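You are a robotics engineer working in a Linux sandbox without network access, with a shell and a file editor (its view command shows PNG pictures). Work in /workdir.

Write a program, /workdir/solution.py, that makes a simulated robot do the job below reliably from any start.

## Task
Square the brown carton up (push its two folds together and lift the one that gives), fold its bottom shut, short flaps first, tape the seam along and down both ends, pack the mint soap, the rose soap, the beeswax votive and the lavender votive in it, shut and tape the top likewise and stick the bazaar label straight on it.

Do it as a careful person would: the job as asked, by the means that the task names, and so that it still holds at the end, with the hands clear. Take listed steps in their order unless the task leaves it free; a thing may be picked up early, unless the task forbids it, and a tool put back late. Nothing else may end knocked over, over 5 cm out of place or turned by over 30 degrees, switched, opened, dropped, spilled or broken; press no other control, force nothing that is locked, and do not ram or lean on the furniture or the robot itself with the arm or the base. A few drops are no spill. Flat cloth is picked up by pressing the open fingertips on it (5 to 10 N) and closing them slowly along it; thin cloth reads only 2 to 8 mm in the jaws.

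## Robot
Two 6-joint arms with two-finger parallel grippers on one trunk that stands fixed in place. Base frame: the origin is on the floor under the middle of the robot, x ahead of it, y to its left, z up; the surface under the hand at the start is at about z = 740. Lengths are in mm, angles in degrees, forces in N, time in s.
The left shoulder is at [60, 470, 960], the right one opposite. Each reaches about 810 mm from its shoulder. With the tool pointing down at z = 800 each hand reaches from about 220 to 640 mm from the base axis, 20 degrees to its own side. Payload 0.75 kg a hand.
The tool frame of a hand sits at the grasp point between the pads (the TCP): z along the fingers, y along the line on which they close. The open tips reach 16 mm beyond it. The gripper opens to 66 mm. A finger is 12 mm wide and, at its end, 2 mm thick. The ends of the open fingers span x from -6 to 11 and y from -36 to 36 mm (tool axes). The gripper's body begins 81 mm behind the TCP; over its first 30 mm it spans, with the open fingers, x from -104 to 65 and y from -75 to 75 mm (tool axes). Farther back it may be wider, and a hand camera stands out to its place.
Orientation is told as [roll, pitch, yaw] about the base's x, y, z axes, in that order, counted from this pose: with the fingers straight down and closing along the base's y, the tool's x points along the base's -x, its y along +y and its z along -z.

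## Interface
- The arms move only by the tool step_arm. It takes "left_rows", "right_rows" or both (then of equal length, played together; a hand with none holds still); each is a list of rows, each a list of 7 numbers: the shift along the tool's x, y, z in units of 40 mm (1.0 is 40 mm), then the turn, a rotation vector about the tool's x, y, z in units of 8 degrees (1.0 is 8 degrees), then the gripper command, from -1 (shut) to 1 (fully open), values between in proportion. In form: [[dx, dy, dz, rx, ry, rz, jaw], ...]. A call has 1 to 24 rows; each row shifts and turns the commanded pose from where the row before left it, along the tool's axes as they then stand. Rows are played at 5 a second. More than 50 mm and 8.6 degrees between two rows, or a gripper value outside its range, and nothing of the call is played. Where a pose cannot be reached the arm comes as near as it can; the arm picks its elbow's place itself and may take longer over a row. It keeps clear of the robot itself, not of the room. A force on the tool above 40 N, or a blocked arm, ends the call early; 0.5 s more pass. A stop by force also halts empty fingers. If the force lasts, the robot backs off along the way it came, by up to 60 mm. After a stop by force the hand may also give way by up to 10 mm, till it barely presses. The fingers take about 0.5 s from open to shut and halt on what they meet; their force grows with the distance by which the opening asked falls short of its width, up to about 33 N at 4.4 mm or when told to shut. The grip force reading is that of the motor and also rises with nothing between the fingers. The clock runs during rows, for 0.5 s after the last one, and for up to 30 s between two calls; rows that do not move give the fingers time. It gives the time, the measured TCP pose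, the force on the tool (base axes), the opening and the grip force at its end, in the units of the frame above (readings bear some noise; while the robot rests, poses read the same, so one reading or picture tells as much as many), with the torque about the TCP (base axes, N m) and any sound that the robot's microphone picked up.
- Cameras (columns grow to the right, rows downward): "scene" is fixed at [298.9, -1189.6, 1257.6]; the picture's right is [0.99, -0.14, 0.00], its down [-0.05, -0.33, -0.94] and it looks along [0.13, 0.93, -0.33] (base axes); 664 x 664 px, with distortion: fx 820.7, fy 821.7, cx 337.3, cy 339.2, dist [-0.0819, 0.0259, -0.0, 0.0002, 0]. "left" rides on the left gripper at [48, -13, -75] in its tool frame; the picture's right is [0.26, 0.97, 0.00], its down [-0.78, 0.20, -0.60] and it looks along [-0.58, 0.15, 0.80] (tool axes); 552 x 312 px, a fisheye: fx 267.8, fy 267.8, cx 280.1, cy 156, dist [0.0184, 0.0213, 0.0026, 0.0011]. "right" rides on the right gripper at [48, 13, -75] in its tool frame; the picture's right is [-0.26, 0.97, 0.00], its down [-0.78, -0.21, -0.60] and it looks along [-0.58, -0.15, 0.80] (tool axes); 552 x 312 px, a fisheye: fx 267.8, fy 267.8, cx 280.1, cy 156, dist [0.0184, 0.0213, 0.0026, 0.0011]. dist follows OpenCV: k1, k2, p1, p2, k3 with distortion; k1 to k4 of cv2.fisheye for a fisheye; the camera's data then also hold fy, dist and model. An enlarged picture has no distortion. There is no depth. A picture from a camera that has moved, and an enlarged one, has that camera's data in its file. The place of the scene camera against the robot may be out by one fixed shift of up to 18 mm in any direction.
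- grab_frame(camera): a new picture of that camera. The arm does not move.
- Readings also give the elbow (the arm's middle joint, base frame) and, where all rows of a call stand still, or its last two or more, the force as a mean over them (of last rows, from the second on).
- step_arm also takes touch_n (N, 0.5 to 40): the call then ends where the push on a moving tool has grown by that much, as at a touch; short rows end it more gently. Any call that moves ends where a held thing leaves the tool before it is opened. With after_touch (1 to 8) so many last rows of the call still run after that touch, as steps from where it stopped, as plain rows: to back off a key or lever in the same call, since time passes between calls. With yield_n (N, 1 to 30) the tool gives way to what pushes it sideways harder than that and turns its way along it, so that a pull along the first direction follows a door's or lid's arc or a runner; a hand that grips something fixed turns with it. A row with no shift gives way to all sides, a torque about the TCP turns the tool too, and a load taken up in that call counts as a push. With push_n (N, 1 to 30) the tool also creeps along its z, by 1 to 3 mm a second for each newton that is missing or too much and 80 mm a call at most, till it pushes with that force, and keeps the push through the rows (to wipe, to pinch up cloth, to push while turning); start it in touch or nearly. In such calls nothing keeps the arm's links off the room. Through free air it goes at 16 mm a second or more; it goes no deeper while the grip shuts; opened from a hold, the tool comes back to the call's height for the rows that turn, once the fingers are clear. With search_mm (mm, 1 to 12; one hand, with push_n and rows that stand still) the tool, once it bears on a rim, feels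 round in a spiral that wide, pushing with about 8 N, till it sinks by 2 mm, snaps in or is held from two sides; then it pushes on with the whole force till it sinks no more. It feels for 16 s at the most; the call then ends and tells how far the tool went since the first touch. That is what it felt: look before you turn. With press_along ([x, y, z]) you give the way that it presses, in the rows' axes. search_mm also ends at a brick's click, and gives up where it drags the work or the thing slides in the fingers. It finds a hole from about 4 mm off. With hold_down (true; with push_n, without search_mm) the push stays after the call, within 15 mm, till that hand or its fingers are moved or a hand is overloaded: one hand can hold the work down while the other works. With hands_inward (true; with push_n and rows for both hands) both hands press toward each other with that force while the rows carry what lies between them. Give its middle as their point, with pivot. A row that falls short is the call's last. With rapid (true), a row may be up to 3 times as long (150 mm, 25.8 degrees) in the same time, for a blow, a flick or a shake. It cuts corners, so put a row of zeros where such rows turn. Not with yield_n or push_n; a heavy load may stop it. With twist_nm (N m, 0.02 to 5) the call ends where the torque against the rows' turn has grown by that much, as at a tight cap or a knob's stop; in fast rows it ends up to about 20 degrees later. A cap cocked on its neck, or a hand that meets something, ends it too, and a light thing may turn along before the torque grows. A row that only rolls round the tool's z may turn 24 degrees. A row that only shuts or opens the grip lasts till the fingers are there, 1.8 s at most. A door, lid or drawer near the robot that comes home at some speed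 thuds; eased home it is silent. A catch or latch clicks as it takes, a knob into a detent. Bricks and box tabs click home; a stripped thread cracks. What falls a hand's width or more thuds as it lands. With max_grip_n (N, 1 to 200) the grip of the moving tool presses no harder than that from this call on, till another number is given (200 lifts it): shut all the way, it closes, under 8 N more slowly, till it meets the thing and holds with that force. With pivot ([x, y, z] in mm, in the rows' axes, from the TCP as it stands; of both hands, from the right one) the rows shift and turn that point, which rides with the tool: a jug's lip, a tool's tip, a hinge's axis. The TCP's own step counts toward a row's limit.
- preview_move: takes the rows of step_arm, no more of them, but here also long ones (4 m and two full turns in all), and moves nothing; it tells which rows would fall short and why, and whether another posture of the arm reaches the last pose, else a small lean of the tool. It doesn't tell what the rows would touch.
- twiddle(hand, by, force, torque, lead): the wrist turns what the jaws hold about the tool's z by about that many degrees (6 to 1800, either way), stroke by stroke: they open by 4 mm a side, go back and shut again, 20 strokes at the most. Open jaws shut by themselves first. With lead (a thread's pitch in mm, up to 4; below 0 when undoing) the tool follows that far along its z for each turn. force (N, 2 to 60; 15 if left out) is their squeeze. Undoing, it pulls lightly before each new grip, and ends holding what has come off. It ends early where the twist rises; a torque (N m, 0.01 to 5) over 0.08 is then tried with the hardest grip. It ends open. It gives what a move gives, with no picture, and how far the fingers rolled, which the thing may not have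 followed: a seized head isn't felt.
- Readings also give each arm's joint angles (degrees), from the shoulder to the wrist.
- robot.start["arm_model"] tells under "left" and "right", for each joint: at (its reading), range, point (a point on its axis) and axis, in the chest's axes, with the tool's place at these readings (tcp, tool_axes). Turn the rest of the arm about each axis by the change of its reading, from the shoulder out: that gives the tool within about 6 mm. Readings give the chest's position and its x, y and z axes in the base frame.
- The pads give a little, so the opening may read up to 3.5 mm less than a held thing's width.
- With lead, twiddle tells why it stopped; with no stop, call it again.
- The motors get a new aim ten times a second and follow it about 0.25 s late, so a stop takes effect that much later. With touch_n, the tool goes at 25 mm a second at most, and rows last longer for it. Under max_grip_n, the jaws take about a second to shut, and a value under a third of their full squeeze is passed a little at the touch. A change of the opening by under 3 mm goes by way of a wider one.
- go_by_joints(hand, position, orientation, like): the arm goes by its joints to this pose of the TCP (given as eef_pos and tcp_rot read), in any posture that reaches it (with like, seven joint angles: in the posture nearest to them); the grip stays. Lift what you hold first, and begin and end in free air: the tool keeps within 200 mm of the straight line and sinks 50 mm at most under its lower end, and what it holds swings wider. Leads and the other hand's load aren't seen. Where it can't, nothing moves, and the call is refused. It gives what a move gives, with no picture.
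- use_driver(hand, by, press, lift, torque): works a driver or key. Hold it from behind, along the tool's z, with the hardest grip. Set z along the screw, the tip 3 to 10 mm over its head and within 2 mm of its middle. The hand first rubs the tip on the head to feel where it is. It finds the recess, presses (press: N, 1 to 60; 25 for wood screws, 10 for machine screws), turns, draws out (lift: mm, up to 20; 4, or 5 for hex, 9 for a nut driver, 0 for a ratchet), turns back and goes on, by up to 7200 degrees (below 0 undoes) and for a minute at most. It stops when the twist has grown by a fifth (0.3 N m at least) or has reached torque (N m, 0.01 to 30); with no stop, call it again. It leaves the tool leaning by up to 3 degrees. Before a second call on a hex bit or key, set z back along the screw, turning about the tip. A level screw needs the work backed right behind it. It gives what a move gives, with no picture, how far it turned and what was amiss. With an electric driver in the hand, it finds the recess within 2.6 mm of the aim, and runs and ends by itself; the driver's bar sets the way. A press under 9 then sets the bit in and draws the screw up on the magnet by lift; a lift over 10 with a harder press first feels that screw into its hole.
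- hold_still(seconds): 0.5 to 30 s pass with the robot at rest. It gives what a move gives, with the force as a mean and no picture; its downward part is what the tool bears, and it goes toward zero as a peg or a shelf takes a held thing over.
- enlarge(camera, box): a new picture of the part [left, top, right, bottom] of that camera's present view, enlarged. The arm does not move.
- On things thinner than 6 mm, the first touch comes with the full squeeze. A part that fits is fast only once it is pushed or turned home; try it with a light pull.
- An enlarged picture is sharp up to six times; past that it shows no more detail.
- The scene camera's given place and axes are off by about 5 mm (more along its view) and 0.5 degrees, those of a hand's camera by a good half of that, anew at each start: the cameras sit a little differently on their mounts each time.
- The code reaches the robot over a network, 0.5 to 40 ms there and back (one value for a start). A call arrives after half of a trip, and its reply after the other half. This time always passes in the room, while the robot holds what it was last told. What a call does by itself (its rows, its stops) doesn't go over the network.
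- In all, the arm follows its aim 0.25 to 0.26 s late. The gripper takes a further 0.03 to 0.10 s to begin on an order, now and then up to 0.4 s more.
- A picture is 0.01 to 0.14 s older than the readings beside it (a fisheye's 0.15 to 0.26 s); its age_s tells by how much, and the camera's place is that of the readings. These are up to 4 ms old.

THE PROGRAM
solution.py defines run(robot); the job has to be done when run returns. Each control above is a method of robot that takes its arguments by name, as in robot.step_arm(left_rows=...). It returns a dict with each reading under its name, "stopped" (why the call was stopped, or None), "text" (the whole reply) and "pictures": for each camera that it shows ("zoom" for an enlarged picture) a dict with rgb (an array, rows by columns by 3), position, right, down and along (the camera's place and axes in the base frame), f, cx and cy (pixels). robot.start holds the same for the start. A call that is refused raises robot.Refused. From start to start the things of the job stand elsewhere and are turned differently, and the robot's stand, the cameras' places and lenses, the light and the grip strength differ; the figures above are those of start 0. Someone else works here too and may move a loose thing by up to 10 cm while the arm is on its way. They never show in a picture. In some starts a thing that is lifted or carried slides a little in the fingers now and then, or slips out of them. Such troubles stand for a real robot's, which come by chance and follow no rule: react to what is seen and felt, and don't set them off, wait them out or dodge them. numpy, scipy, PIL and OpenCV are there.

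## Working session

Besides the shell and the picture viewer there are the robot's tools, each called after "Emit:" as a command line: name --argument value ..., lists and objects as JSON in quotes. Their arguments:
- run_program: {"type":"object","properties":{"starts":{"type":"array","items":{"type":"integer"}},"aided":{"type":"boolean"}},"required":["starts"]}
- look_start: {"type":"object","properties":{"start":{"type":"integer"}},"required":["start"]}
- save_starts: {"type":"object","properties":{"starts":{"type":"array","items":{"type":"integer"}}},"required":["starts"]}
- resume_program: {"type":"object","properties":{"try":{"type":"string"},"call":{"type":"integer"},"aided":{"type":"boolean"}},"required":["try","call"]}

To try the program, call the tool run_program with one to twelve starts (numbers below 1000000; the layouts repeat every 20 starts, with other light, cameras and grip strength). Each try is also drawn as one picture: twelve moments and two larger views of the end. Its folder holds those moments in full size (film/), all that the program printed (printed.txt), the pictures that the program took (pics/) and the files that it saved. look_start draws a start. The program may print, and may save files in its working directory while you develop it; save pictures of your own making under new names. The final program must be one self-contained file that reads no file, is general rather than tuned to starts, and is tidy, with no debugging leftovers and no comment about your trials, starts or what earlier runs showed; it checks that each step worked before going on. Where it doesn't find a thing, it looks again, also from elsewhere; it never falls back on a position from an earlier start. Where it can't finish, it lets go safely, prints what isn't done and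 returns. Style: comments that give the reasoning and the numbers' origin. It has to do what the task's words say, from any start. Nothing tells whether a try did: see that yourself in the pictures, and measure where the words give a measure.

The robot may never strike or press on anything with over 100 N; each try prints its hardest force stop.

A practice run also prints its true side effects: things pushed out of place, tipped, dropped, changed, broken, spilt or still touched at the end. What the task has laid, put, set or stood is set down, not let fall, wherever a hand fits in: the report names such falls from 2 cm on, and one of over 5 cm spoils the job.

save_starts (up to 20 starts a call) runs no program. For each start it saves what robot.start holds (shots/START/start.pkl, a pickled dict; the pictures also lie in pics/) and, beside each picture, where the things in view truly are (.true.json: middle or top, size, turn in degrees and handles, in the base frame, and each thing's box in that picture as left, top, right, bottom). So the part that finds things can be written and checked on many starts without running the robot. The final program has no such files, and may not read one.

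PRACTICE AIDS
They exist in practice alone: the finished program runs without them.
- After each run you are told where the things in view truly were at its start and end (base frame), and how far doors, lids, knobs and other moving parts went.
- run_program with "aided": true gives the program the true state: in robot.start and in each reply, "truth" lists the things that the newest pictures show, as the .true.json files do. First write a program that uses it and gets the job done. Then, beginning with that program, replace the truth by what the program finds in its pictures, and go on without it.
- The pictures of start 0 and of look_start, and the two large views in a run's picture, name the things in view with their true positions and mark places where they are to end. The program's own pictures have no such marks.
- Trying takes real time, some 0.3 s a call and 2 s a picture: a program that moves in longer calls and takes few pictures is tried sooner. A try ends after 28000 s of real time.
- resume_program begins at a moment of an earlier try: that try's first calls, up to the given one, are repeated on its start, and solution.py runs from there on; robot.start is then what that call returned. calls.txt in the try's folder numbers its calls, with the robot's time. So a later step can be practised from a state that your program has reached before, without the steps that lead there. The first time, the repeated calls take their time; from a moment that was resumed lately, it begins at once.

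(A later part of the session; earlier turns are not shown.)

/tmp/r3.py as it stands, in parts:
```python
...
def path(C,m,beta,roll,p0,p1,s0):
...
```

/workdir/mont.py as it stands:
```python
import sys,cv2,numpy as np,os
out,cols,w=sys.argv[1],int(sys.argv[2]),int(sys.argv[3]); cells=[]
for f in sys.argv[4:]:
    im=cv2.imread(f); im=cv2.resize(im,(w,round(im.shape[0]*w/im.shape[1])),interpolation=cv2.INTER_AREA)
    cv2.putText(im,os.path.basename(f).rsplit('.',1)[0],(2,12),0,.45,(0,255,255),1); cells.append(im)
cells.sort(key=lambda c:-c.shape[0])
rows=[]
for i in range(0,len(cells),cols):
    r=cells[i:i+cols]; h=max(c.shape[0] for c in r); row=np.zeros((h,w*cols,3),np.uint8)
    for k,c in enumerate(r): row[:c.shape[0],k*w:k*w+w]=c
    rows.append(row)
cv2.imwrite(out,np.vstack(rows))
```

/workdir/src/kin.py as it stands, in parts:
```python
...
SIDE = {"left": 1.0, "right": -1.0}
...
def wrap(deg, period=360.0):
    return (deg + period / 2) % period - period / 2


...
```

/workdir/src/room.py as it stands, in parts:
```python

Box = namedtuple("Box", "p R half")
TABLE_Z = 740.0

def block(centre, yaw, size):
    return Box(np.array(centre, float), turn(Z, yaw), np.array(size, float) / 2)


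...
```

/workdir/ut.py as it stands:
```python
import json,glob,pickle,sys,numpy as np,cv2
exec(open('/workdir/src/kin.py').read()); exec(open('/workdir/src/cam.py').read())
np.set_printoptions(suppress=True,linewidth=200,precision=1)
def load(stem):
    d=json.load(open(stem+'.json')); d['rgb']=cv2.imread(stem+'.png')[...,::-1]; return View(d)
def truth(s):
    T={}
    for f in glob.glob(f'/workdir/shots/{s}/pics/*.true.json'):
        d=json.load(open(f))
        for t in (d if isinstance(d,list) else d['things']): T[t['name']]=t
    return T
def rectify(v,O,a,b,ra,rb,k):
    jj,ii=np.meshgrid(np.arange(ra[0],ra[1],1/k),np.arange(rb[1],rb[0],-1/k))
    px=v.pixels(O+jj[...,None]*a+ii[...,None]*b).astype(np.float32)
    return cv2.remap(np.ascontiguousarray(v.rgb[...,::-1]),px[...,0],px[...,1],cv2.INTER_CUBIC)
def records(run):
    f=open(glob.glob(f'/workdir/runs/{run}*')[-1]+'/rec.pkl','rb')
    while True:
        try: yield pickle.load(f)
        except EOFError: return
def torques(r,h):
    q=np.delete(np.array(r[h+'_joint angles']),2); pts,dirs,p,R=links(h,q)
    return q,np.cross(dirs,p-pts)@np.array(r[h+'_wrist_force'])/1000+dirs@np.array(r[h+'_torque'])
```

Emit:
run_program --starts '[13,4]' --aided true

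```text
start 13: the program ran to its end; ended at 171 s after 116 calls; force stops 0; side effects: none; picture: runs/065_start13/film.png
truly, at the start (base frame, mm): brown carton middle [460.0, -50.0, 742.0], turned -90.0 degrees; mint soap middle [413.0, 246.0, 753.0], turned -174.0 degrees; brown carton inside top [415.0, -50.0, 818.0], turned -90.0 degrees; rose soap middle [516.0, 263.0, 753.0], turned -86.0 degrees; beeswax votive middle [401.0, 97.0, 758.0], turned 82.0 degrees; lavender votive middle [643.0, 102.0, 758.0], turned 173.0 degrees; bazaar label middle [625.0, 220.0, 815.0], turned -90.0 degrees; brown carton front bottom flap middle [371.0, -50.0, 742.0], turned to 0.0 degrees (shut 90.0, open 0.0); brown carton left bottom flap middle [375.0, -15.0, 748.0], turned to 0.0 degrees (shut 90.0, open 0.0); brown carton back bottom flap middle [371.0, -200.0, 751.0], turned to 0.0 degrees (shut 90.0, open 0.0); brown carton left wall middle [460.0, -15.0, 748.0], turned to 2.0 degrees (shut 90.0, open 0.0); brown carton back wall middle [460.0, -200.0, 751.0], turned to 178.0 degrees (shut 90.0, open 0.0); brown carton right bottom flap middle [375.0, -235.0, 744.0], turned to -0.0 degrees (shut 90.0, open 0.0); label feeder middle [651.0, 220.0, 777.0], turned -90.0 degrees; brown carton right wall middle [460.0, -235.0, 744.0], turned to 2.0 degrees (shut 90.0, open 0.0); brown carton left top flap middle [545.0, -15.0, 748.0], turned to 0.0 degrees (shut 90.0, open 0.0)
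truly, at the end (base frame, mm): brown carton middle [460.0, -50.0, 742.0], turned -90.0 degrees; mint soap middle [413.0, 246.0, 753.0], turned -174.0 degrees; brown carton inside top [415.0, -50.0, 818.0], turned -90.0 degrees; rose soap middle [516.0, 263.0, 753.0], turned -86.0 degrees; beeswax votive middle [401.0, 97.0, 758.0], turned 82.0 degrees; lavender votive middle [643.0, 102.0, 758.0], turned 173.0 degrees; bazaar label middle [625.0, 220.0, 815.0], turned -90.0 degrees; brown carton left bottom flap middle [375.0, -15.0, 748.0], turned to 0.0 degrees (shut 90.0, open 0.0); brown carton front bottom flap middle [371.0, -50.0, 742.0], turned to 0.0 degrees (shut 90.0, open 0.0); brown carton left wall middle [460.0, -15.0, 748.0], turned to 2.0 degrees (shut 90.0, open 0.0); brown carton back bottom flap middle [371.0, -200.0, 751.0], turned to 0.0 degrees (shut 90.0, open 0.0); brown carton left top flap middle [545.0, -15.0, 748.0], turned to 0.0 degrees (shut 90.0, open 0.0); brown carton front top flap middle [549.0, -50.0, 742.0], turned to 0.0 degrees (shut 90.0, open 0.0); brown carton right bottom flap middle [375.0, -235.0, 744.0], turned to -0.0 degrees (shut 90.0, open 0.0); brown carton back wall middle [460.0, -200.0, 751.0], turned to 178.0 degrees (shut 90.0, open 0.0); brown carton right wall middle [460.0, -235.0, 744.0], turned to 2.0 degrees (shut 90.0, open 0.0)
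truly, parts that move: brown carton front bottom flap turns from 90 (shut) to 0 (open) degrees: 0 at the start, 0 to 0 on the way, 0 at the end; brown carton left bottom flap turns from 90 (shut) to 0 (open) degrees: 0 at the start, 0 to 0 on the way, 0 at the end; brown carton back bottom flap turns from 90 (shut) to 0 (open) degrees: 0 at the start, 0 to 0 on the way, 0 at the end; brown carton left wall turns from 90 (shut) to 0 (open) degrees: 2 at the start, 2 to 2 on the way, 2 at the end; brown carton back wall turns from 90 (shut) to 0 (open) degrees: 178 at the start, 178 to 178 on the way, 178 at the end; brown carton right bottom flap turns from 90 (shut) to 0 (open) degrees: -0 at the start, -0 to -0 on the way, -0 at the end; brown carton right wall turns from 90 (shut) to 0 (open) degrees: 2 at the start, 2 to 2 on the way, 2 at the end; brown carton left top flap turns from 90 (shut) to 0 (open) degrees: 0 at the start, 0 to 0 on the way, 0 at the end

start 4: the program ran to its end; ended at 167 s after 116 calls; force stops 0; side effects: none; picture: runs/065_start4/film.png
truly, at the start (base frame, mm): brown carton middle [424.0, -181.0, 742.0], turned -81.0 degrees; mint soap middle [400.0, 5.0, 753.0], turned -169.0 degrees; brown carton inside top [379.0, -188.0, 818.0], turned -81.0 degrees; rose soap middle [498.0, 144.0, 753.0], turned 17.0 degrees; beeswax votive middle [362.0, 176.0, 758.0], turned 75.0 degrees; lavender votive middle [588.0, -55.0, 758.0], turned 166.0 degrees; bazaar label middle [591.0, 126.0, 815.0], turned -84.0 degrees; brown carton left bottom flap middle [334.0, -159.0, 748.0], turned to 0.0 degrees (shut 90.0, open 0.0); brown carton front bottom flap middle [336.0, -194.0, 742.0], turned to 0.0 degrees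 (shut 90.0, open 0.0); brown carton left wall middle [418.0, -146.0, 748.0], turned to 2.0 degrees (shut 90.0, open 0.0); brown carton back bottom flap middle [358.0, -342.0, 751.0], turned to 0.0 degrees (shut 90.0, open 0.0); brown carton back wall middle [446.0, -329.0, 751.0], turned to 178.0 degrees (shut 90.0, open 0.0); brown carton right bottom flap middle [367.0, -377.0, 744.0], turned to -0.0 degrees (shut 90.0, open 0.0); brown carton left top flap middle [502.0, -134.0, 748.0], turned to 0.0 degrees (shut 90.0, open 0.0); brown carton front top flap middle [511.0, -168.0, 742.0], turned to 0.0 degrees (shut 90.0, open 0.0); brown carton back top flap middle [534.0, -316.0, 751.0], turned to 0.0 degrees (shut 90.0, open 0.0)
truly, at the end (base frame, mm): brown carton middle [424.0, -181.0, 742.0], turned -81.0 degrees; mint soap middle [400.0, 5.0, 753.0], turned -169.0 degrees; brown carton inside top [379.0, -188.0, 818.0], turned -81.0 degrees; rose soap middle [498.0, 144.0, 753.0], turned 17.0 degrees; beeswax votive middle [362.0, 176.0, 758.0], turned 75.0 degrees; lavender votive middle [588.0, -55.0, 758.0], turned 166.0 degrees; bazaar label middle [591.0, 126.0, 815.0], turned -84.0 degrees; brown carton left bottom flap middle [334.0, -159.0, 748.0], turned to 0.0 degrees (shut 90.0, open 0.0); brown carton left wall middle [418.0, -146.0, 748.0], turned to 2.0 degrees (shut 90.0, open 0.0); brown carton front bottom flap middle [336.0, -194.0, 742.0], turned to 0.0 degrees (shut 90.0, open 0.0); brown carton left top flap middle [502.0, -134.0, 748.0], turned to 0.0 degrees (shut 90.0, open 0.0); brown carton front top flap middle [511.0, -168.0, 742.0], turned to 0.0 degrees (shut 90.0, open 0.0); label feeder middle [616.0, 129.0, 777.0],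 turned -84.0 degrees; brown carton back bottom flap middle [358.0, -342.0, 751.0], turned to 0.0 degrees (shut 90.0, open 0.0); brown carton back wall middle [446.0, -329.0, 751.0], turned to 178.0 degrees (shut 90.0, open 0.0)
truly, parts that move: brown carton left bottom flap turns from 90 (shut) to 0 (open) degrees: 0 at the start, 0 to 0 on the way, 0 at the end; brown carton front bottom flap turns from 90 (shut) to 0 (open) degrees: 0 at the start, 0 to 0 on the way, 0 at the end; brown carton left wall turns from 90 (shut) to 0 (open) degrees: 2 at the start, 2 to 2 on the way, 2 at the end; brown carton back bottom flap turns from 90 (shut) to 0 (open) degrees: 0 at the start, 0 to 0 on the way, 0 at the end; brown carton back wall turns from 90 (shut) to 0 (open) degrees: 178 at the start, 178 to 178 on the way, 178 at the end; brown carton right bottom flap turns from 90 (shut) to 0 (open) degrees: -0 at the start, -0 to -0 on the way, -0 at the end; brown carton left top flap turns from 90 (shut) to 0 (open) degrees: 0 at the start, 0 to 0 on the way, 0 at the end; brown carton front top flap turns from 90 (shut) to 0 (open) degrees: 0 at the start, 0 to 0 on the way, 0 at the end
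```

```bash
cd /workdir && ls runs/065_start13 runs/065_start13/pics | head -20; python3 mont.py pics/a.png 5 380 $(ls runs/065_start13/pics/*_{left,right}.png | head -40 | awk 'NR%2==0'); cat runs/065_start13/pics/000_left.json | head -c 600
```

```text
runs/065_start13:
cal.pkl
calls.txt
film
film.png
log.txt
pics
printed.txt
rec.pkl
solution.py

runs/065_start13/pics:
000_left.json
000_left.png
000_right.json
000_right.png
000_scene.json
000_scene.png
001_left.json
001_left.png
{"position": [405.2, 320.7, 1057.0], "right": [-0.2534, 0.9674, 0.0078], "down": [0.7852, 0.2009, 0.5856], "along": [0.565, 0.1545, -0.8105], "f": 267.8, "cx": 280.1, "cy": 156.0, "fy": 267.8, "dist": [0.0184, 0.0213, 0.0026, 0.0011], "model": "fisheye", "age_s": 0.237}
```

View /workdir/pics/a.png

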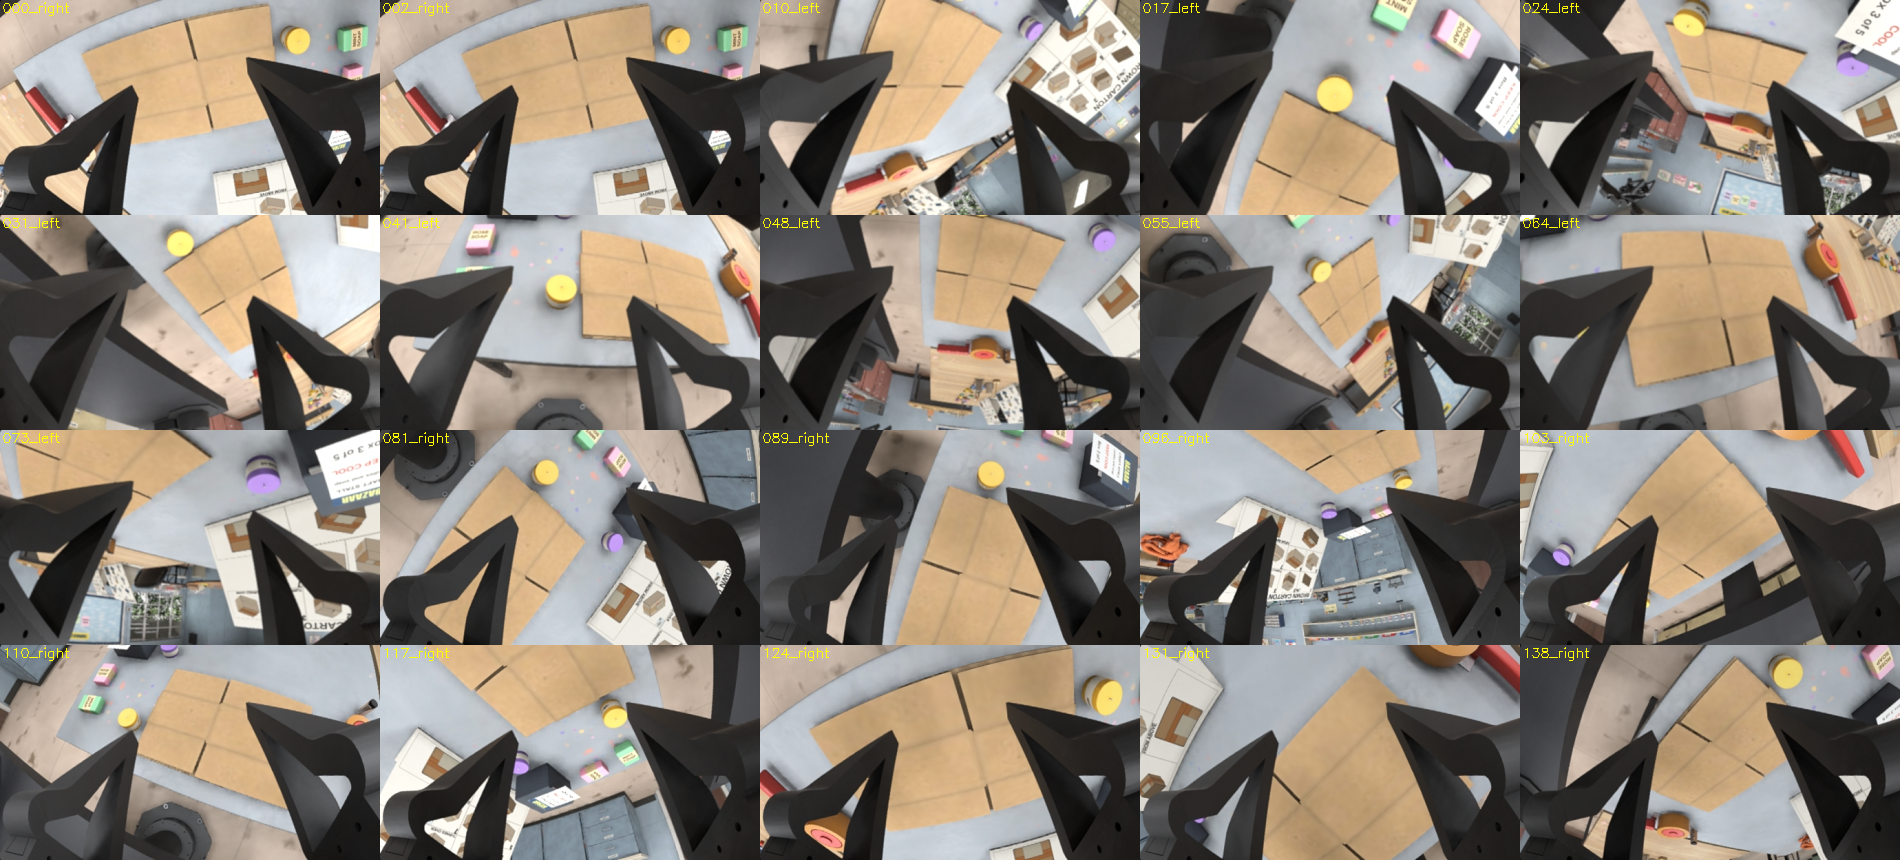

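```bash
cd /workdir && cat > /tmp/c1.py <<'E'
import sys; sys.path.insert(0,'/workdir')
from ut import *
st,out=pickle.load(open('runs/065_start13/cal.pkl','rb'))
h,pic,r=out[8]
for t in r['truth']: print({k:t[k] for k in t if k not in ('handles',)})
im=cv2.resize(pic['rgb'][...,::-1],None,fx=3,fy=3,interpolation=cv2.INTER_CUBIC)
for t in r['truth']:
    if 'box' in t and 'flap' not in t['name']: b=np.array(t['box'])*3; cv2.rectangle(im,b[:2],b[2:],(0,0,255),1)
cv2.imwrite('pics/a.png',im)
E
python3 /tmp/c1.py
```

```text
{'name': 'mint soap', 'centre': [413.0, 246.0, 753.0], 'size': [46.0, 70.0, 26.0], 'yaw': -174.0, 'tilt': 0, 'foot_top_z': [740.0, 766.0]}
{'name': 'brown carton inside', 'top': [415.0, -50.0, 818.0], 'size': [208.0, 138.0], 'yaw': -90.0}
{'name': 'rose soap', 'centre': [516.0, 263.0, 753.0], 'size': [46.0, 70.0, 26.0], 'yaw': -86.0, 'tilt': 0, 'foot_top_z': [740.0, 766.0]}
{'name': 'beeswax votive', 'centre': [401.0, 97.0, 758.0], 'size': [48.0, 48.0, 36.0], 'yaw': 82.0, 'tilt': 0, 'foot_top_z': [740.0, 776.0]}
{'name': 'lavender votive', 'centre': [643.0, 102.0, 758.0], 'size': [48.0, 48.0, 36.0], 'yaw': 173.0, 'tilt': 0, 'foot_top_z': [740.0, 776.0]}
{'name': 'bazaar label', 'centre': [625.0, 220.0, 815.0], 'size': [76.0, 114.0, 0.0], 'yaw': -90.0, 'tilt': 0, 'foot_top_z': [814.0, 816.0]}
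{'name': 'brown carton left bottom flap', 'centre': [375.0, -15.0, 748.0], 'moves': 'turns', 'axis': [0.0, -1.0, 0.03], 'pivot': [413.0, -15.0, 748.0], 'now': 0.0, 'shut_open': [90.0, 0.0]}
{'name': 'brown carton front bottom flap', 'centre': [371.0, -50.0, 742.0], 'moves': 'turns', 'axis': [0.0, 1.0, 0.0], 'pivot': [409.0, -50.0, 742.0], 'now': 0.0, 'shut_open': [90.0, 0.0]}
{'name': 'brown carton left wall', 'centre': [460.0, -15.0, 748.0], 'moves': 'turns', 'axis': [-1.0, 0.0, 0.0], 'pivot': [460.0, -90.0, 749.0], 'now': 2.0, 'shut_open': [90.0, 0.0]}
{'name': 'brown carton left top flap', 'centre': [545.0, -15.0, 748.0], 'moves': 'turns', 'axis': [0.0, 1.0, -0.03], 'pivot': [507.0, -15.0, 748.0], 'now': 0.0, 'shut_open': [90.0, 0.0]}
{'name': 'brown carton front top flap', 'centre': [549.0, -50.0, 742.0], 'moves': 'turns', 'axis': [0.0, -1.0, 0.0], 'pivot': [511.0, -50.0, 742.0], 'now': 0.0, 'shut_open': [90.0, 0.0]}
{'name': 'label feeder', 'centre': [651.0, 220.0, 777.0], 'size': [120.0, 118.0, 75.0], 'yaw': -90.0, 'tilt': 0, 'foot_top_z': [740.0, 815.0]}
{'name': 'brown carton back bottom flap', 'centre': [371.0, -200.0, 751.0], 'moves': 'turns', 'axis': [0.0, -1.0, 0.0], 'pivot': [409.0, -200.0, 751.0], 'now': 0.0, 'shut_open': [90.0, 0.0]}
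{'name': 'brown carton back wall', 'centre': [460.0, -200.0, 751.0], 'moves': 'turns', 'axis': [-1.0, 0.0, 0.0], 'pivot': [460.0, -310.0, 749.0], 'now': 178.0, 'shut_open': [90.0, 0.0]}
{'name': 'brown carton right bottom flap', 'centre': [375.0, -235.0, 744.0], 'moves': 'turns', 'axis': [0.0, 1.0, -0.03], 'pivot': [413.0, -235.0, 744.0], 'now': -0.0, 'shut_open': [90.0, 0.0]}
{'name': 'brown carton right wall', 'centre': [460.0, -235.0, 744.0], 'moves': 'turns', 'axis': [-1.0, 0.0, 0.0], 'pivot': [460.0, -160.0, 743.0], 'now': 2.0, 'shut_open': [90.0, 0.0]}
```

View /workdir/pics/a.png

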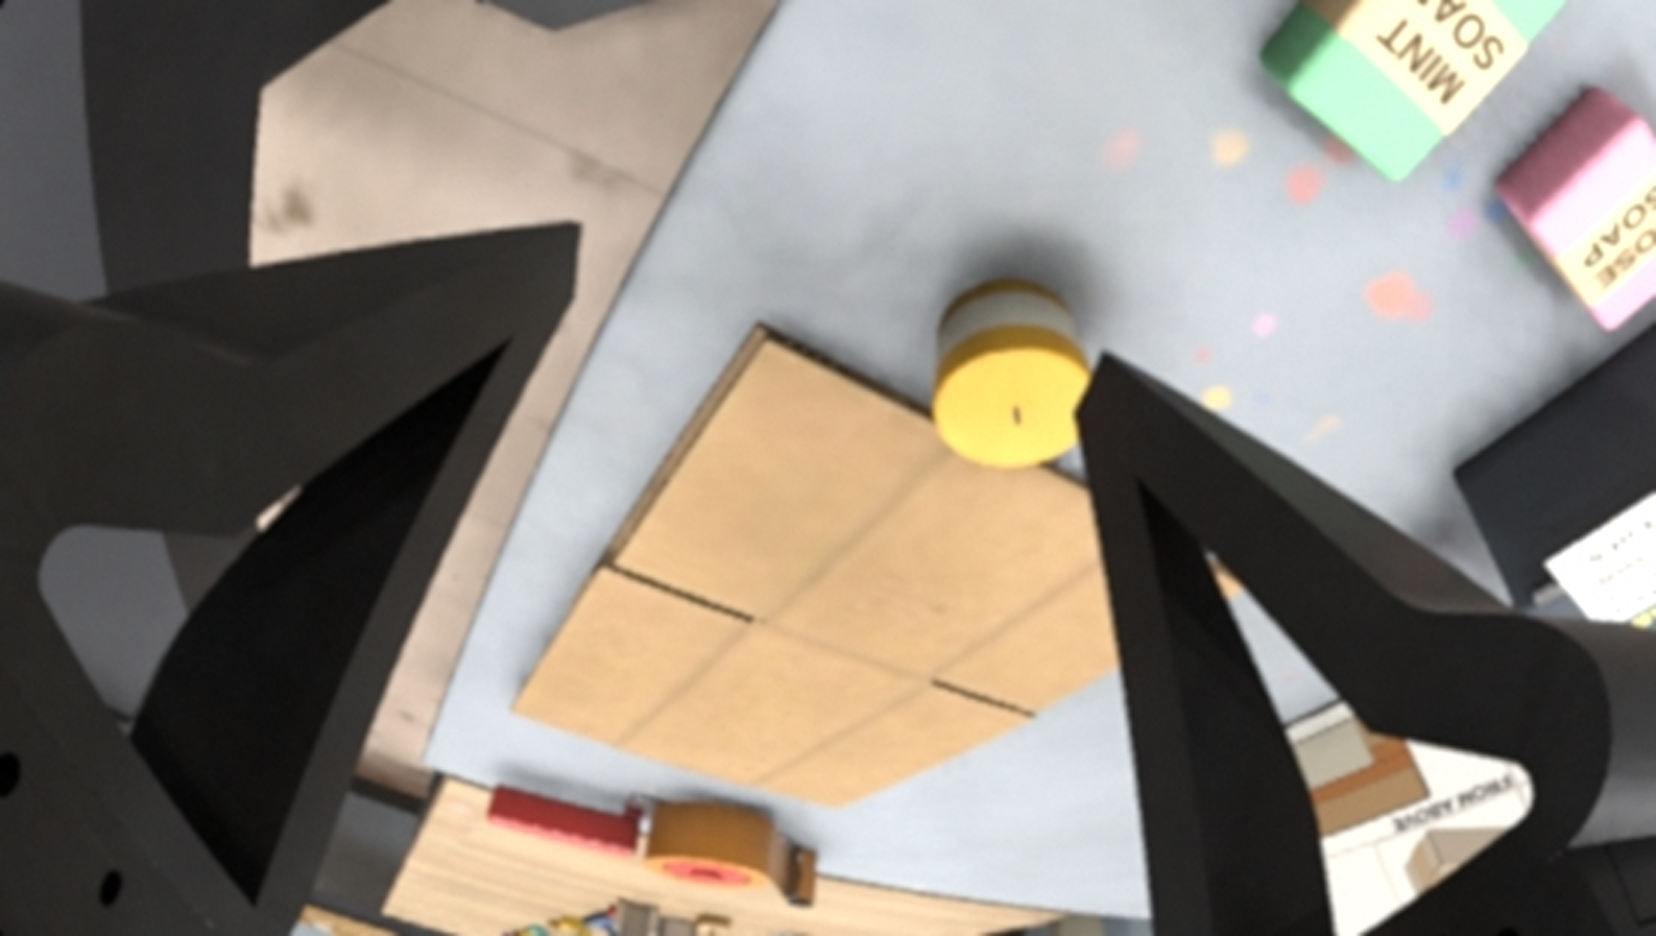

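```bash
cd /workdir && python3 - <<'E'
import pickle,cv2,numpy as np
ims=[]
for s in range(20):
    st=pickle.load(open(f'shots/{s}/start.pkl','rb')); p=st['pictures']['scene']
    im=cv2.resize(p['rgb'][...,::-1],(400,400),interpolation=cv2.INTER_AREA)[90:].copy(); cv2.putText(im,f"{s} {np.round(p['position']).astype(int)}",(2,14),0,.5,(0,255,255),1); ims.append(im)
cv2.imwrite('pics/a.png',np.vstack([np.hstack(ims[i:i+5]) for i in range(0,20,5)]))
E
```

```text
(no output)
```

View /workdir/pics/a.png

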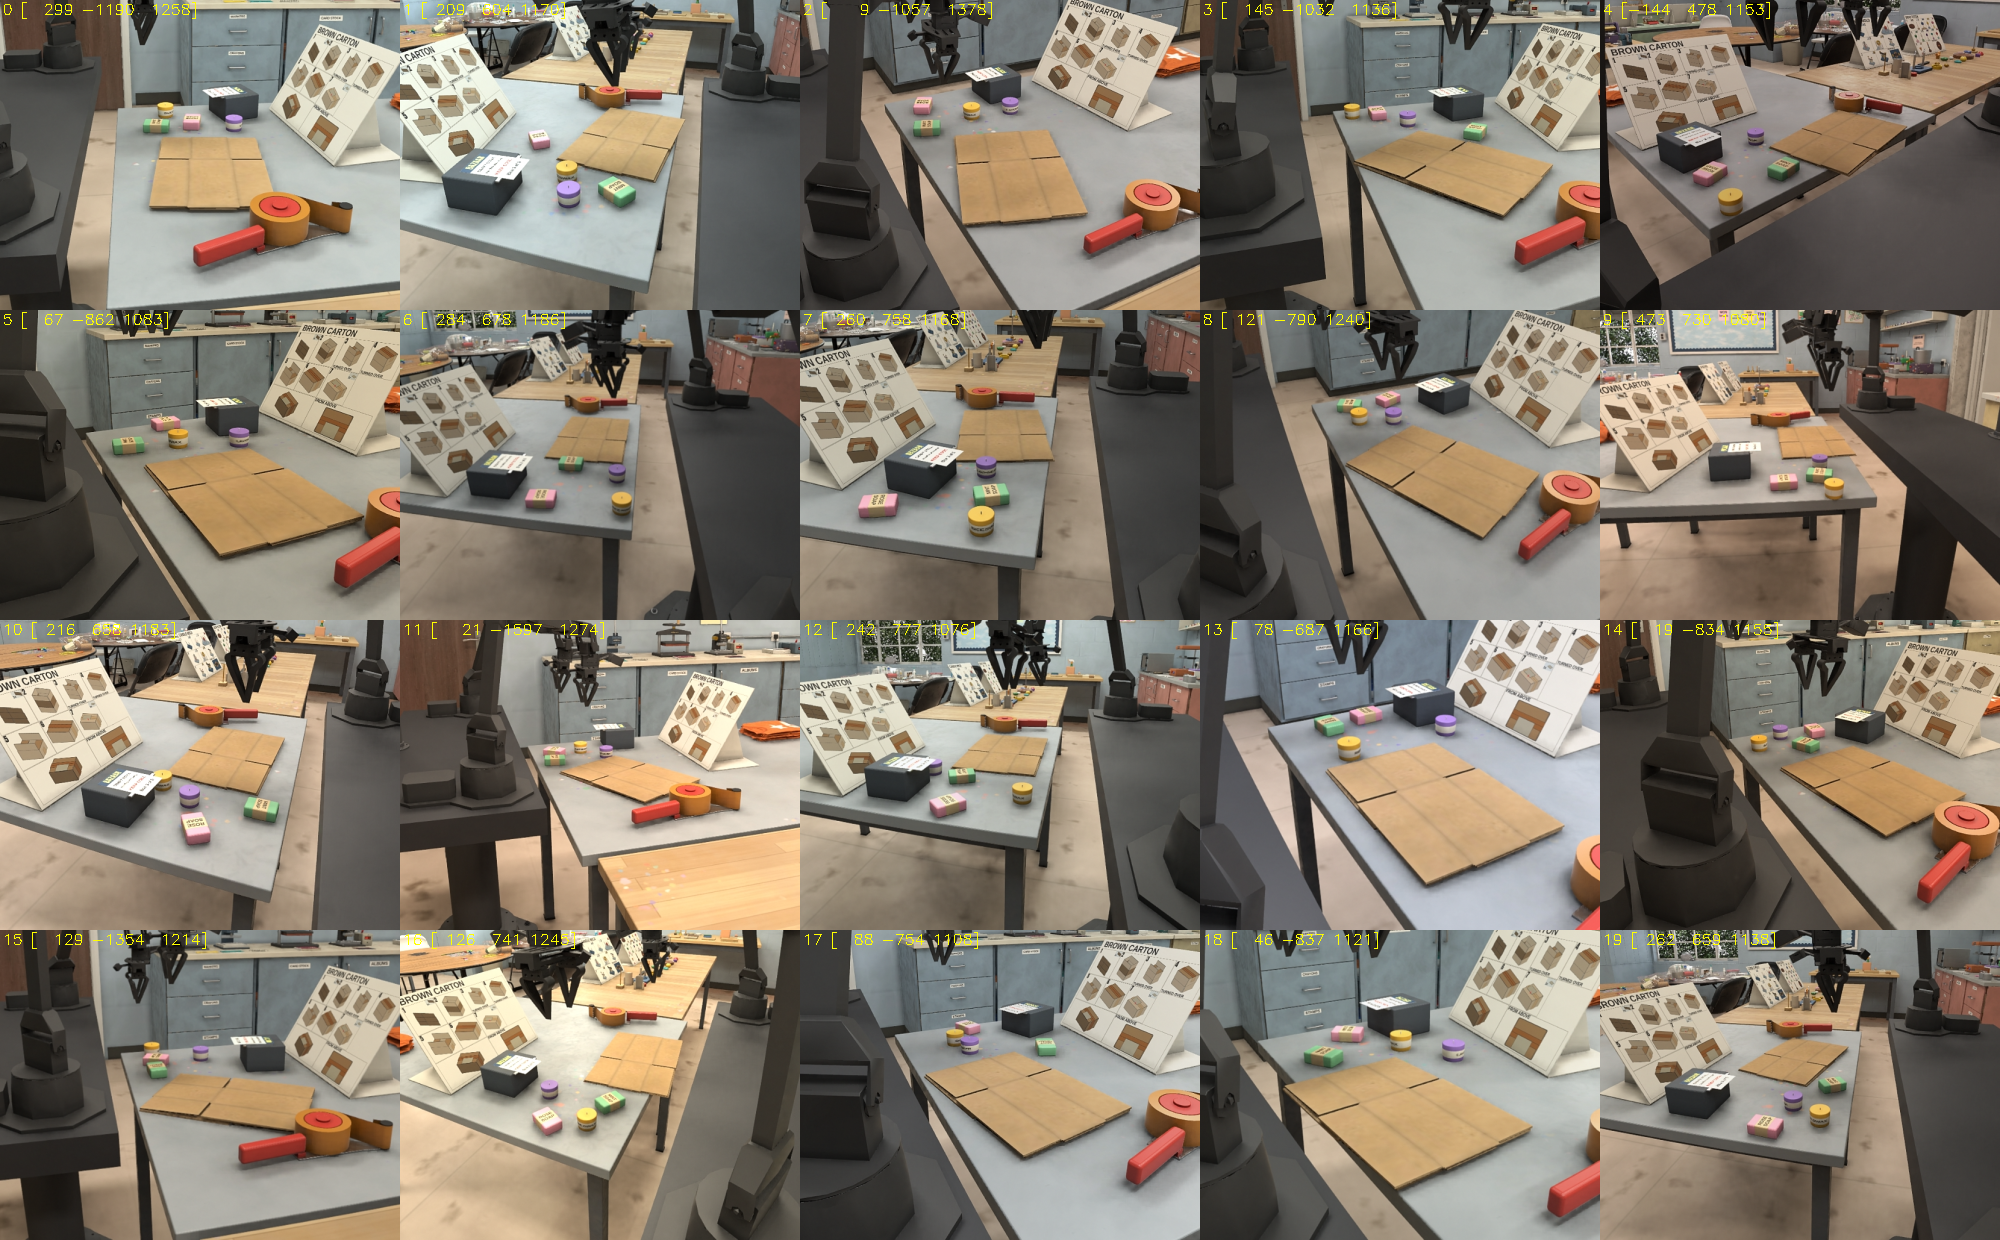

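```bash
cd /workdir && cat > src/fit.py <<'E'


def polygon(box):
    """The corners of a box's cross-section; a round one is taken as having 16."""
    if box.round:
        a = np.arange(16) * math.pi / 8
        return np.column_stack([np.cos(a), np.sin(a)]) * box.half[:2] * 1.01
    return np.array([(1, 1), (-1, 1), (-1, -1), (1, -1)]) * box.half[:2]


def faces(box):
    """Normals and distances of a box's faces in its own frame: the sides, then top and bottom."""
    corners = polygon(box)
    edges = np.roll(corners, -1, 0) - corners
    normals = np.column_stack([edges[:, 1], -edges[:, 0], 0 * edges[:, 0]]) / np.linalg.norm(edges, axis=1)[:, None]
    return np.vstack([normals, Z, -Z]), np.r_[(normals[:, :2] * corners).sum(1), box.half[2], box.half[2]]


def first_hit(boxes, eye, points):
    """Where the lines from the eye through the points first meet a box: 1 is at the point, inf is nowhere."""
    found = np.full(len(points), np.inf)
    for box in boxes:
        normals, distances = faces(box)
        rate = (points - eye) @ box.R @ normals.T
        t = (distances - normals @ box.R.T @ (eye - box.p)) / np.where(np.abs(rate) < 1e-9, 1e-9, rate)
        enter, leave = np.where(rate < 0, t, 0).max(1), np.where(rate >= 0, t, np.inf).min(1)
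        found = np.where(enter < leave, np.minimum(found, enter), found)
    return found


def placed(boxes, index, local):
    return np.array([b.p for b in boxes])[index] + np.einsum("nij,nj->ni", np.array([b.R for b in boxes])[index], local)


def outline(boxes, view, screens=(), pitch=5.0):
    """Points about pitch pixels apart on the outline of the boxes, where no screen hides it.

    Returns each point's box, its place in that box's frame and the outward direction in the picture.
    """
    index, local, along = [], [], []
    for i, box in enumerate(boxes):
        normals, distances = faces(box)
        facing = normals @ box.R.T @ (view.p - box.p) > distances
        step = pitch * np.linalg.norm(view.p - box.p) / view.f[0]
        top, bottom = (np.column_stack([polygon(box), np.full(len(normals) - 2, z * box.half[2])]) for z in (1, -1))
        sides = facing[:-2]
        for starts, ends, seen in ((top, np.roll(top, -1, 0), sides != facing[-2]),
                                   (bottom, np.roll(bottom, -1, 0), sides != facing[-1]),
                                   (bottom, top, sides != np.roll(sides, 1))):
            for a, b in zip(starts[seen], ends[seen]):
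                n = int(np.linalg.norm(b - a) / step + 0.7)
                index += [i] * n
                local += [a + (b - a) * (k + 0.5) / n for k in range(n)]
                along += [box.R @ (b - a)] * n
    if not index:
        return np.zeros(0, int), np.zeros((0, 3)), np.zeros((0, 2))
    index, local = np.array(index), np.array(local)
    points = placed(boxes, index, local)
    out = np.cross(along, points - view.p)
    out *= np.sign((out * (points - placed(boxes, index, 0 * local))).sum(1))[:, None]
    out *= (np.linalg.norm(points - view.p, axis=1) / view.f[0] / np.linalg.norm(out, axis=1))[:, None]
    keep = np.isinf(np.minimum(*(first_hit(boxes, view.p, points + out * k) for k in (0.4, 3))))
    keep &= np.minimum(*(first_hit(screens, view.p, points + out * k) for k in (-3, 3))) > 0.99
    keep &= (points - view.p) @ view.R[:, 2] > 0.3 * np.linalg.norm(points - view.p, axis=1)
    pixels = view.pixels(points)
    way = view.pixels(points + 0.01 * np.array(along)) - pixels
    normal = way[:, ::-1] * (1, -1) / np.maximum(np.linalg.norm(way, axis=1), 1e-9)[:, None]
    normal *= np.sign(((view.pixels(points + out) - pixels) * normal).sum(1))[:, None]
    return index[keep], local[keep], normal[keep]


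def sample(image, pixels):
    """The image's values at those pixels; NaN outside it."""
    flat = pixels.reshape(-1, pixels.shape[-2], 2).astype(np.float32)
    return cv2.remap(image, flat[..., 0], flat[..., 1], cv2.INTER_LINEAR, borderValue=math.nan).reshape(pixels.shape[:-1])


def edges(image, pixels, normals, reach):
    """How far out along each normal the image drops most steeply, and by how much (NaN where it is hidden)."""
    steps = np.arange(-reach - 3, reach + 4)
    values = sample(image, pixels[:, None] + normals[:, None] * steps[:, None])
    n = 2 * reach + 1
    drop = sum(w * (values[:, 3 - k:3 - k + n] - values[:, 3 + k:3 + k + n]) for k, w in ((1, 0.4), (2, 0.4), (3, 0.2)))
    hidden = np.isnan(drop[:, reach])
    drop = np.nan_to_num(drop)
    best = np.argmax(drop * (1 - 0.5 * (steps[3:-3] / (reach + 1)) ** 2), 1).clip(1, n - 2)
    a, b, c = (drop[np.arange(len(drop)), best + k] for k in (-1, 0, 1))
    return best - reach + np.clip((c - a) / np.maximum(2 * (2 * b - a - c), 1e-6), -1, 1), np.where(hidden, np.nan, b)


def fit(model, guess, spread, reaches=(24, 12, 6, 3), pitch=5.0):
    """Moves the parameters from the guess till the model's outlines lie on the edges of their colours.

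    model(parameters) lists (view, colour image, boxes, screens); spread is how far each parameter may well be
    out. Returns the parameters, the share of the visible outline that lies on an edge, the number of such
    points and the parameters' covariance.
    """
    guess, spread = np.array(guess, float), np.array(spread, float)
    x = guess.copy()
    for reach in np.repeat(reaches, 2):
        marks, visible = [], 0
        for view, image, boxes, screens in model(x):
            index, local, normal = outline(boxes, view, screens, pitch)
            if not len(index):
                marks.append(None)
                continue
            pixels = view.pixels(placed(boxes, index, local))
            offset, drop = edges(image, pixels, normal, int(reach))
            good = drop > 0.2
            visible += np.isfinite(drop).sum()
            marks.append((index[good], local[good], normal[good], ((pixels * normal).sum(1) + offset)[good],
                          np.minimum(drop[good], 0.6) / 0.6))

        def misses(parameters):
            return np.concatenate([[]] + [(view.pixels(placed(boxes, m[0], m[1])) * m[2]).sum(1) - m[3]
                                          for (view, _, boxes, _), m in zip(model(parameters), marks) if m])

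        miss, strength = misses(x), np.concatenate([[]] + [m[4] for m in marks if m])
        slope = np.column_stack([(misses(x + d) - miss) * 50 for d in np.diag(spread / 50)])
        step, scale = np.zeros(len(x)), reach / 4
        for _ in range(6):
            # Neighbouring points err together, so that one counts as if it were out by twice the scale.
            weight = strength / (1 + ((miss + slope @ step) / scale) ** 2) ** 2 / (2 * scale) ** 2 if _ else strength / (1 + (miss / reach) ** 2) / (2 * scale) ** 2
            normal_matrix = slope.T @ (slope * weight[:, None]) + np.eye(len(x))
            step = -np.linalg.solve(normal_matrix, slope.T @ (weight * miss) + (x - guess) / spread)
        x = x + step * spread
    on_edge = (np.abs(miss + slope @ step) < 1.5).sum()
    return x, on_edge / max(visible, 1), on_edge, np.linalg.inv(normal_matrix) * np.outer(spread, spread)
E
sed -i 's/^Box = namedtuple("Box", "p R half")/Box = namedtuple("Box", "p R half round", defaults=(False,))/; s/^def block(centre, yaw, size):/def block(centre, yaw, size, is_round=False):/; s/return Box(np.array(centre, float), turn(Z, yaw), np.array(size, float) \/ 2)/return Box(np.array(centre, float), turn(Z, yaw), np.array(size, float) \/ 2, is_round)/' src/room.py
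cat > /tmp/c2.py <<'E'
import sys; sys.path.insert(0,'/workdir')
from ut import *
# colour statistics of things over all saved starts, hand cameras + scene
ims=[]
for run in ('065_start13','065_start4'):
    st,out=pickle.load(open(f'runs/{run}/cal.pkl','rb'))
    for h in SIDE:
        S=np.array([p['rgb'] for hh,p,r in out if hh==h]).astype(float).max(-1)
        ims.append(np.hstack([np.percentile(S,85,axis=0),S.max(0)]))
cv2.imwrite('pics/a.png',np.vstack(ims))
E
python3 /tmp/c2.py
```

```text
[ WARN:0@2.570] global loadsave.cpp:1063 imwrite_ Unsupported depth image for selected encoder is fallbacked to CV_8U.
```

View /workdir/pics/a.png

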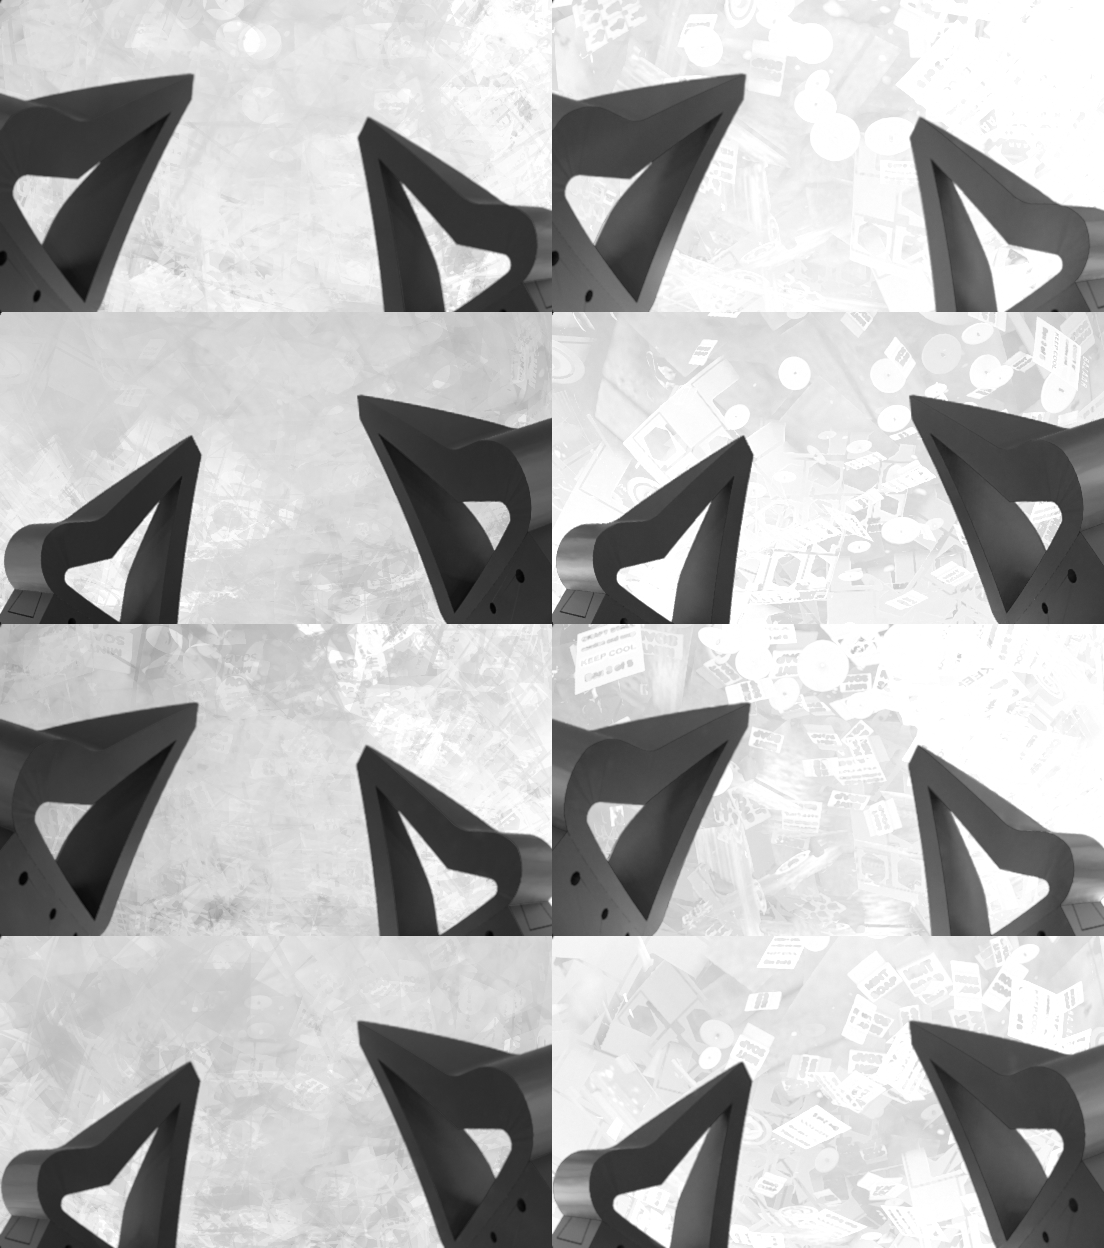

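```bash
cd /workdir && cat > /tmp/c3.py <<'E'
import sys; sys.path.insert(0,'/workdir')
from ut import *
from collections import defaultdict
S=defaultdict(list)
for s in range(20):
  for cam in ('scene','left','right'):
    v=load(f'shots/{s}/pics/000_{cam}'); d=json.load(open(f'shots/{s}/pics/000_{cam}.true.json')); d=d if isinstance(d,list) else d['things']
    hsv=cv2.cvtColor(cv2.GaussianBlur(v.rgb,(3,3),0).astype(np.float32)/255,cv2.COLOR_RGB2HSV)
    for t in d:
        n=t['name']
        if 'box' not in t or not any(k in n for k in('soap','votive','back wall','left wall')): continue
        l,tp,r,b=[max(0,a) for a in t['box']]; px=hsv[tp:b,l:r].reshape(-1,3); px=px[px[:,2]>.35]
        if len(px)<80: continue
        h0={'mint':140,'rose':340,'bees':47,'lave':270,'brow':35}[n[:4]]; px=px[(np.abs(wrap(px[:,0]-h0))<(35 if n[0]!='b' else 20))&(px[:,1]>.15)]
        if len(px)>40: S[n[:4],cam=='scene'].append([h0+np.median(wrap(px[:,0]-h0)),np.median(px[:,1]),np.percentile(px[:,1],15),np.median(px[:,2])])
    if cam!='scene':
        jj,ii=np.meshgrid(np.arange(380,680,10.),np.arange(-400,200,10.)); P=np.stack([jj,ii,0*ii+740],-1).reshape(-1,3); px=v.pixels(P).round().astype(int)
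        px=px[(px[:,0]>0)&(px[:,0]<551)&(px[:,1]>0)&(px[:,1]<311)]; c=v.rgb[px[:,1],px[:,0]].astype(float); c=c[(c.max(1)>100)&(c.min(1)/c.max(1)>.75)]
        if len(c)>30: m=np.median(c,0); S['table r/g b/g g',0].append([m[0]/m[1],m[2]/m[1],m[1],0])
np.set_printoptions(precision=2)
for k,a in sorted(S.items()): a=np.array(a); print(k,len(a),'min',a.min(0),'med',np.median(a,0),'max',a.max(0))
E
python3 /tmp/c3.py
```

```text
('bees', False) 33 min [32.14  0.3   0.17  0.62] med [41.68  0.6   0.29  0.88] max [56.74  0.73  0.52  1.  ]
('bees', True) 20 min [33.96  0.49  0.19  0.55] med [39.69  0.58  0.25  0.71] max [44.78  0.65  0.39  0.86]
('brow', False) 80 min [29.7   0.37  0.23  0.58] med [33.25  0.45  0.44  0.79] max [37.11  0.53  0.52  0.98]
('brow', True) 40 min [30.    0.37  0.36  0.6 ] med [33.83  0.45  0.44  0.77] max [37.93  0.52  0.51  0.98]
('lave', False) 29 min [263.82   0.28   0.23   0.55] med [276.67   0.32   0.27   0.79] max [300.     0.35   0.31   0.95]
('lave', True) 20 min [263.38   0.24   0.21   0.61] med [276.01   0.31   0.26   0.71] max [293.33   0.37   0.29   0.98]
('mint', False) 31 min [107.08   0.24   0.19   0.54] med [118.8    0.29   0.26   0.77] max [135.52   0.32   0.3    0.9 ]
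('mint', True) 20 min [105.71   0.25   0.23   0.5 ] med [120.56   0.3    0.25   0.65] max [135.38   0.35   0.32   0.85]
('rose', False) 34 min [335.8    0.18   0.16   0.51] med [349.61   0.27   0.21   0.91] max [361.58   0.32   0.3    1.  ]
('rose', True) 20 min [339.05   0.26   0.17   0.54] med [350.75   0.31   0.23   0.69] max [360.91   0.37   0.28   0.83]
('table r/g b/g g', 0) 40 min [  0.95   0.9  117.     0.  ] med [  1.01   0.96 166.75   0.  ] max [  1.08   1.03 213.     0.  ]
```

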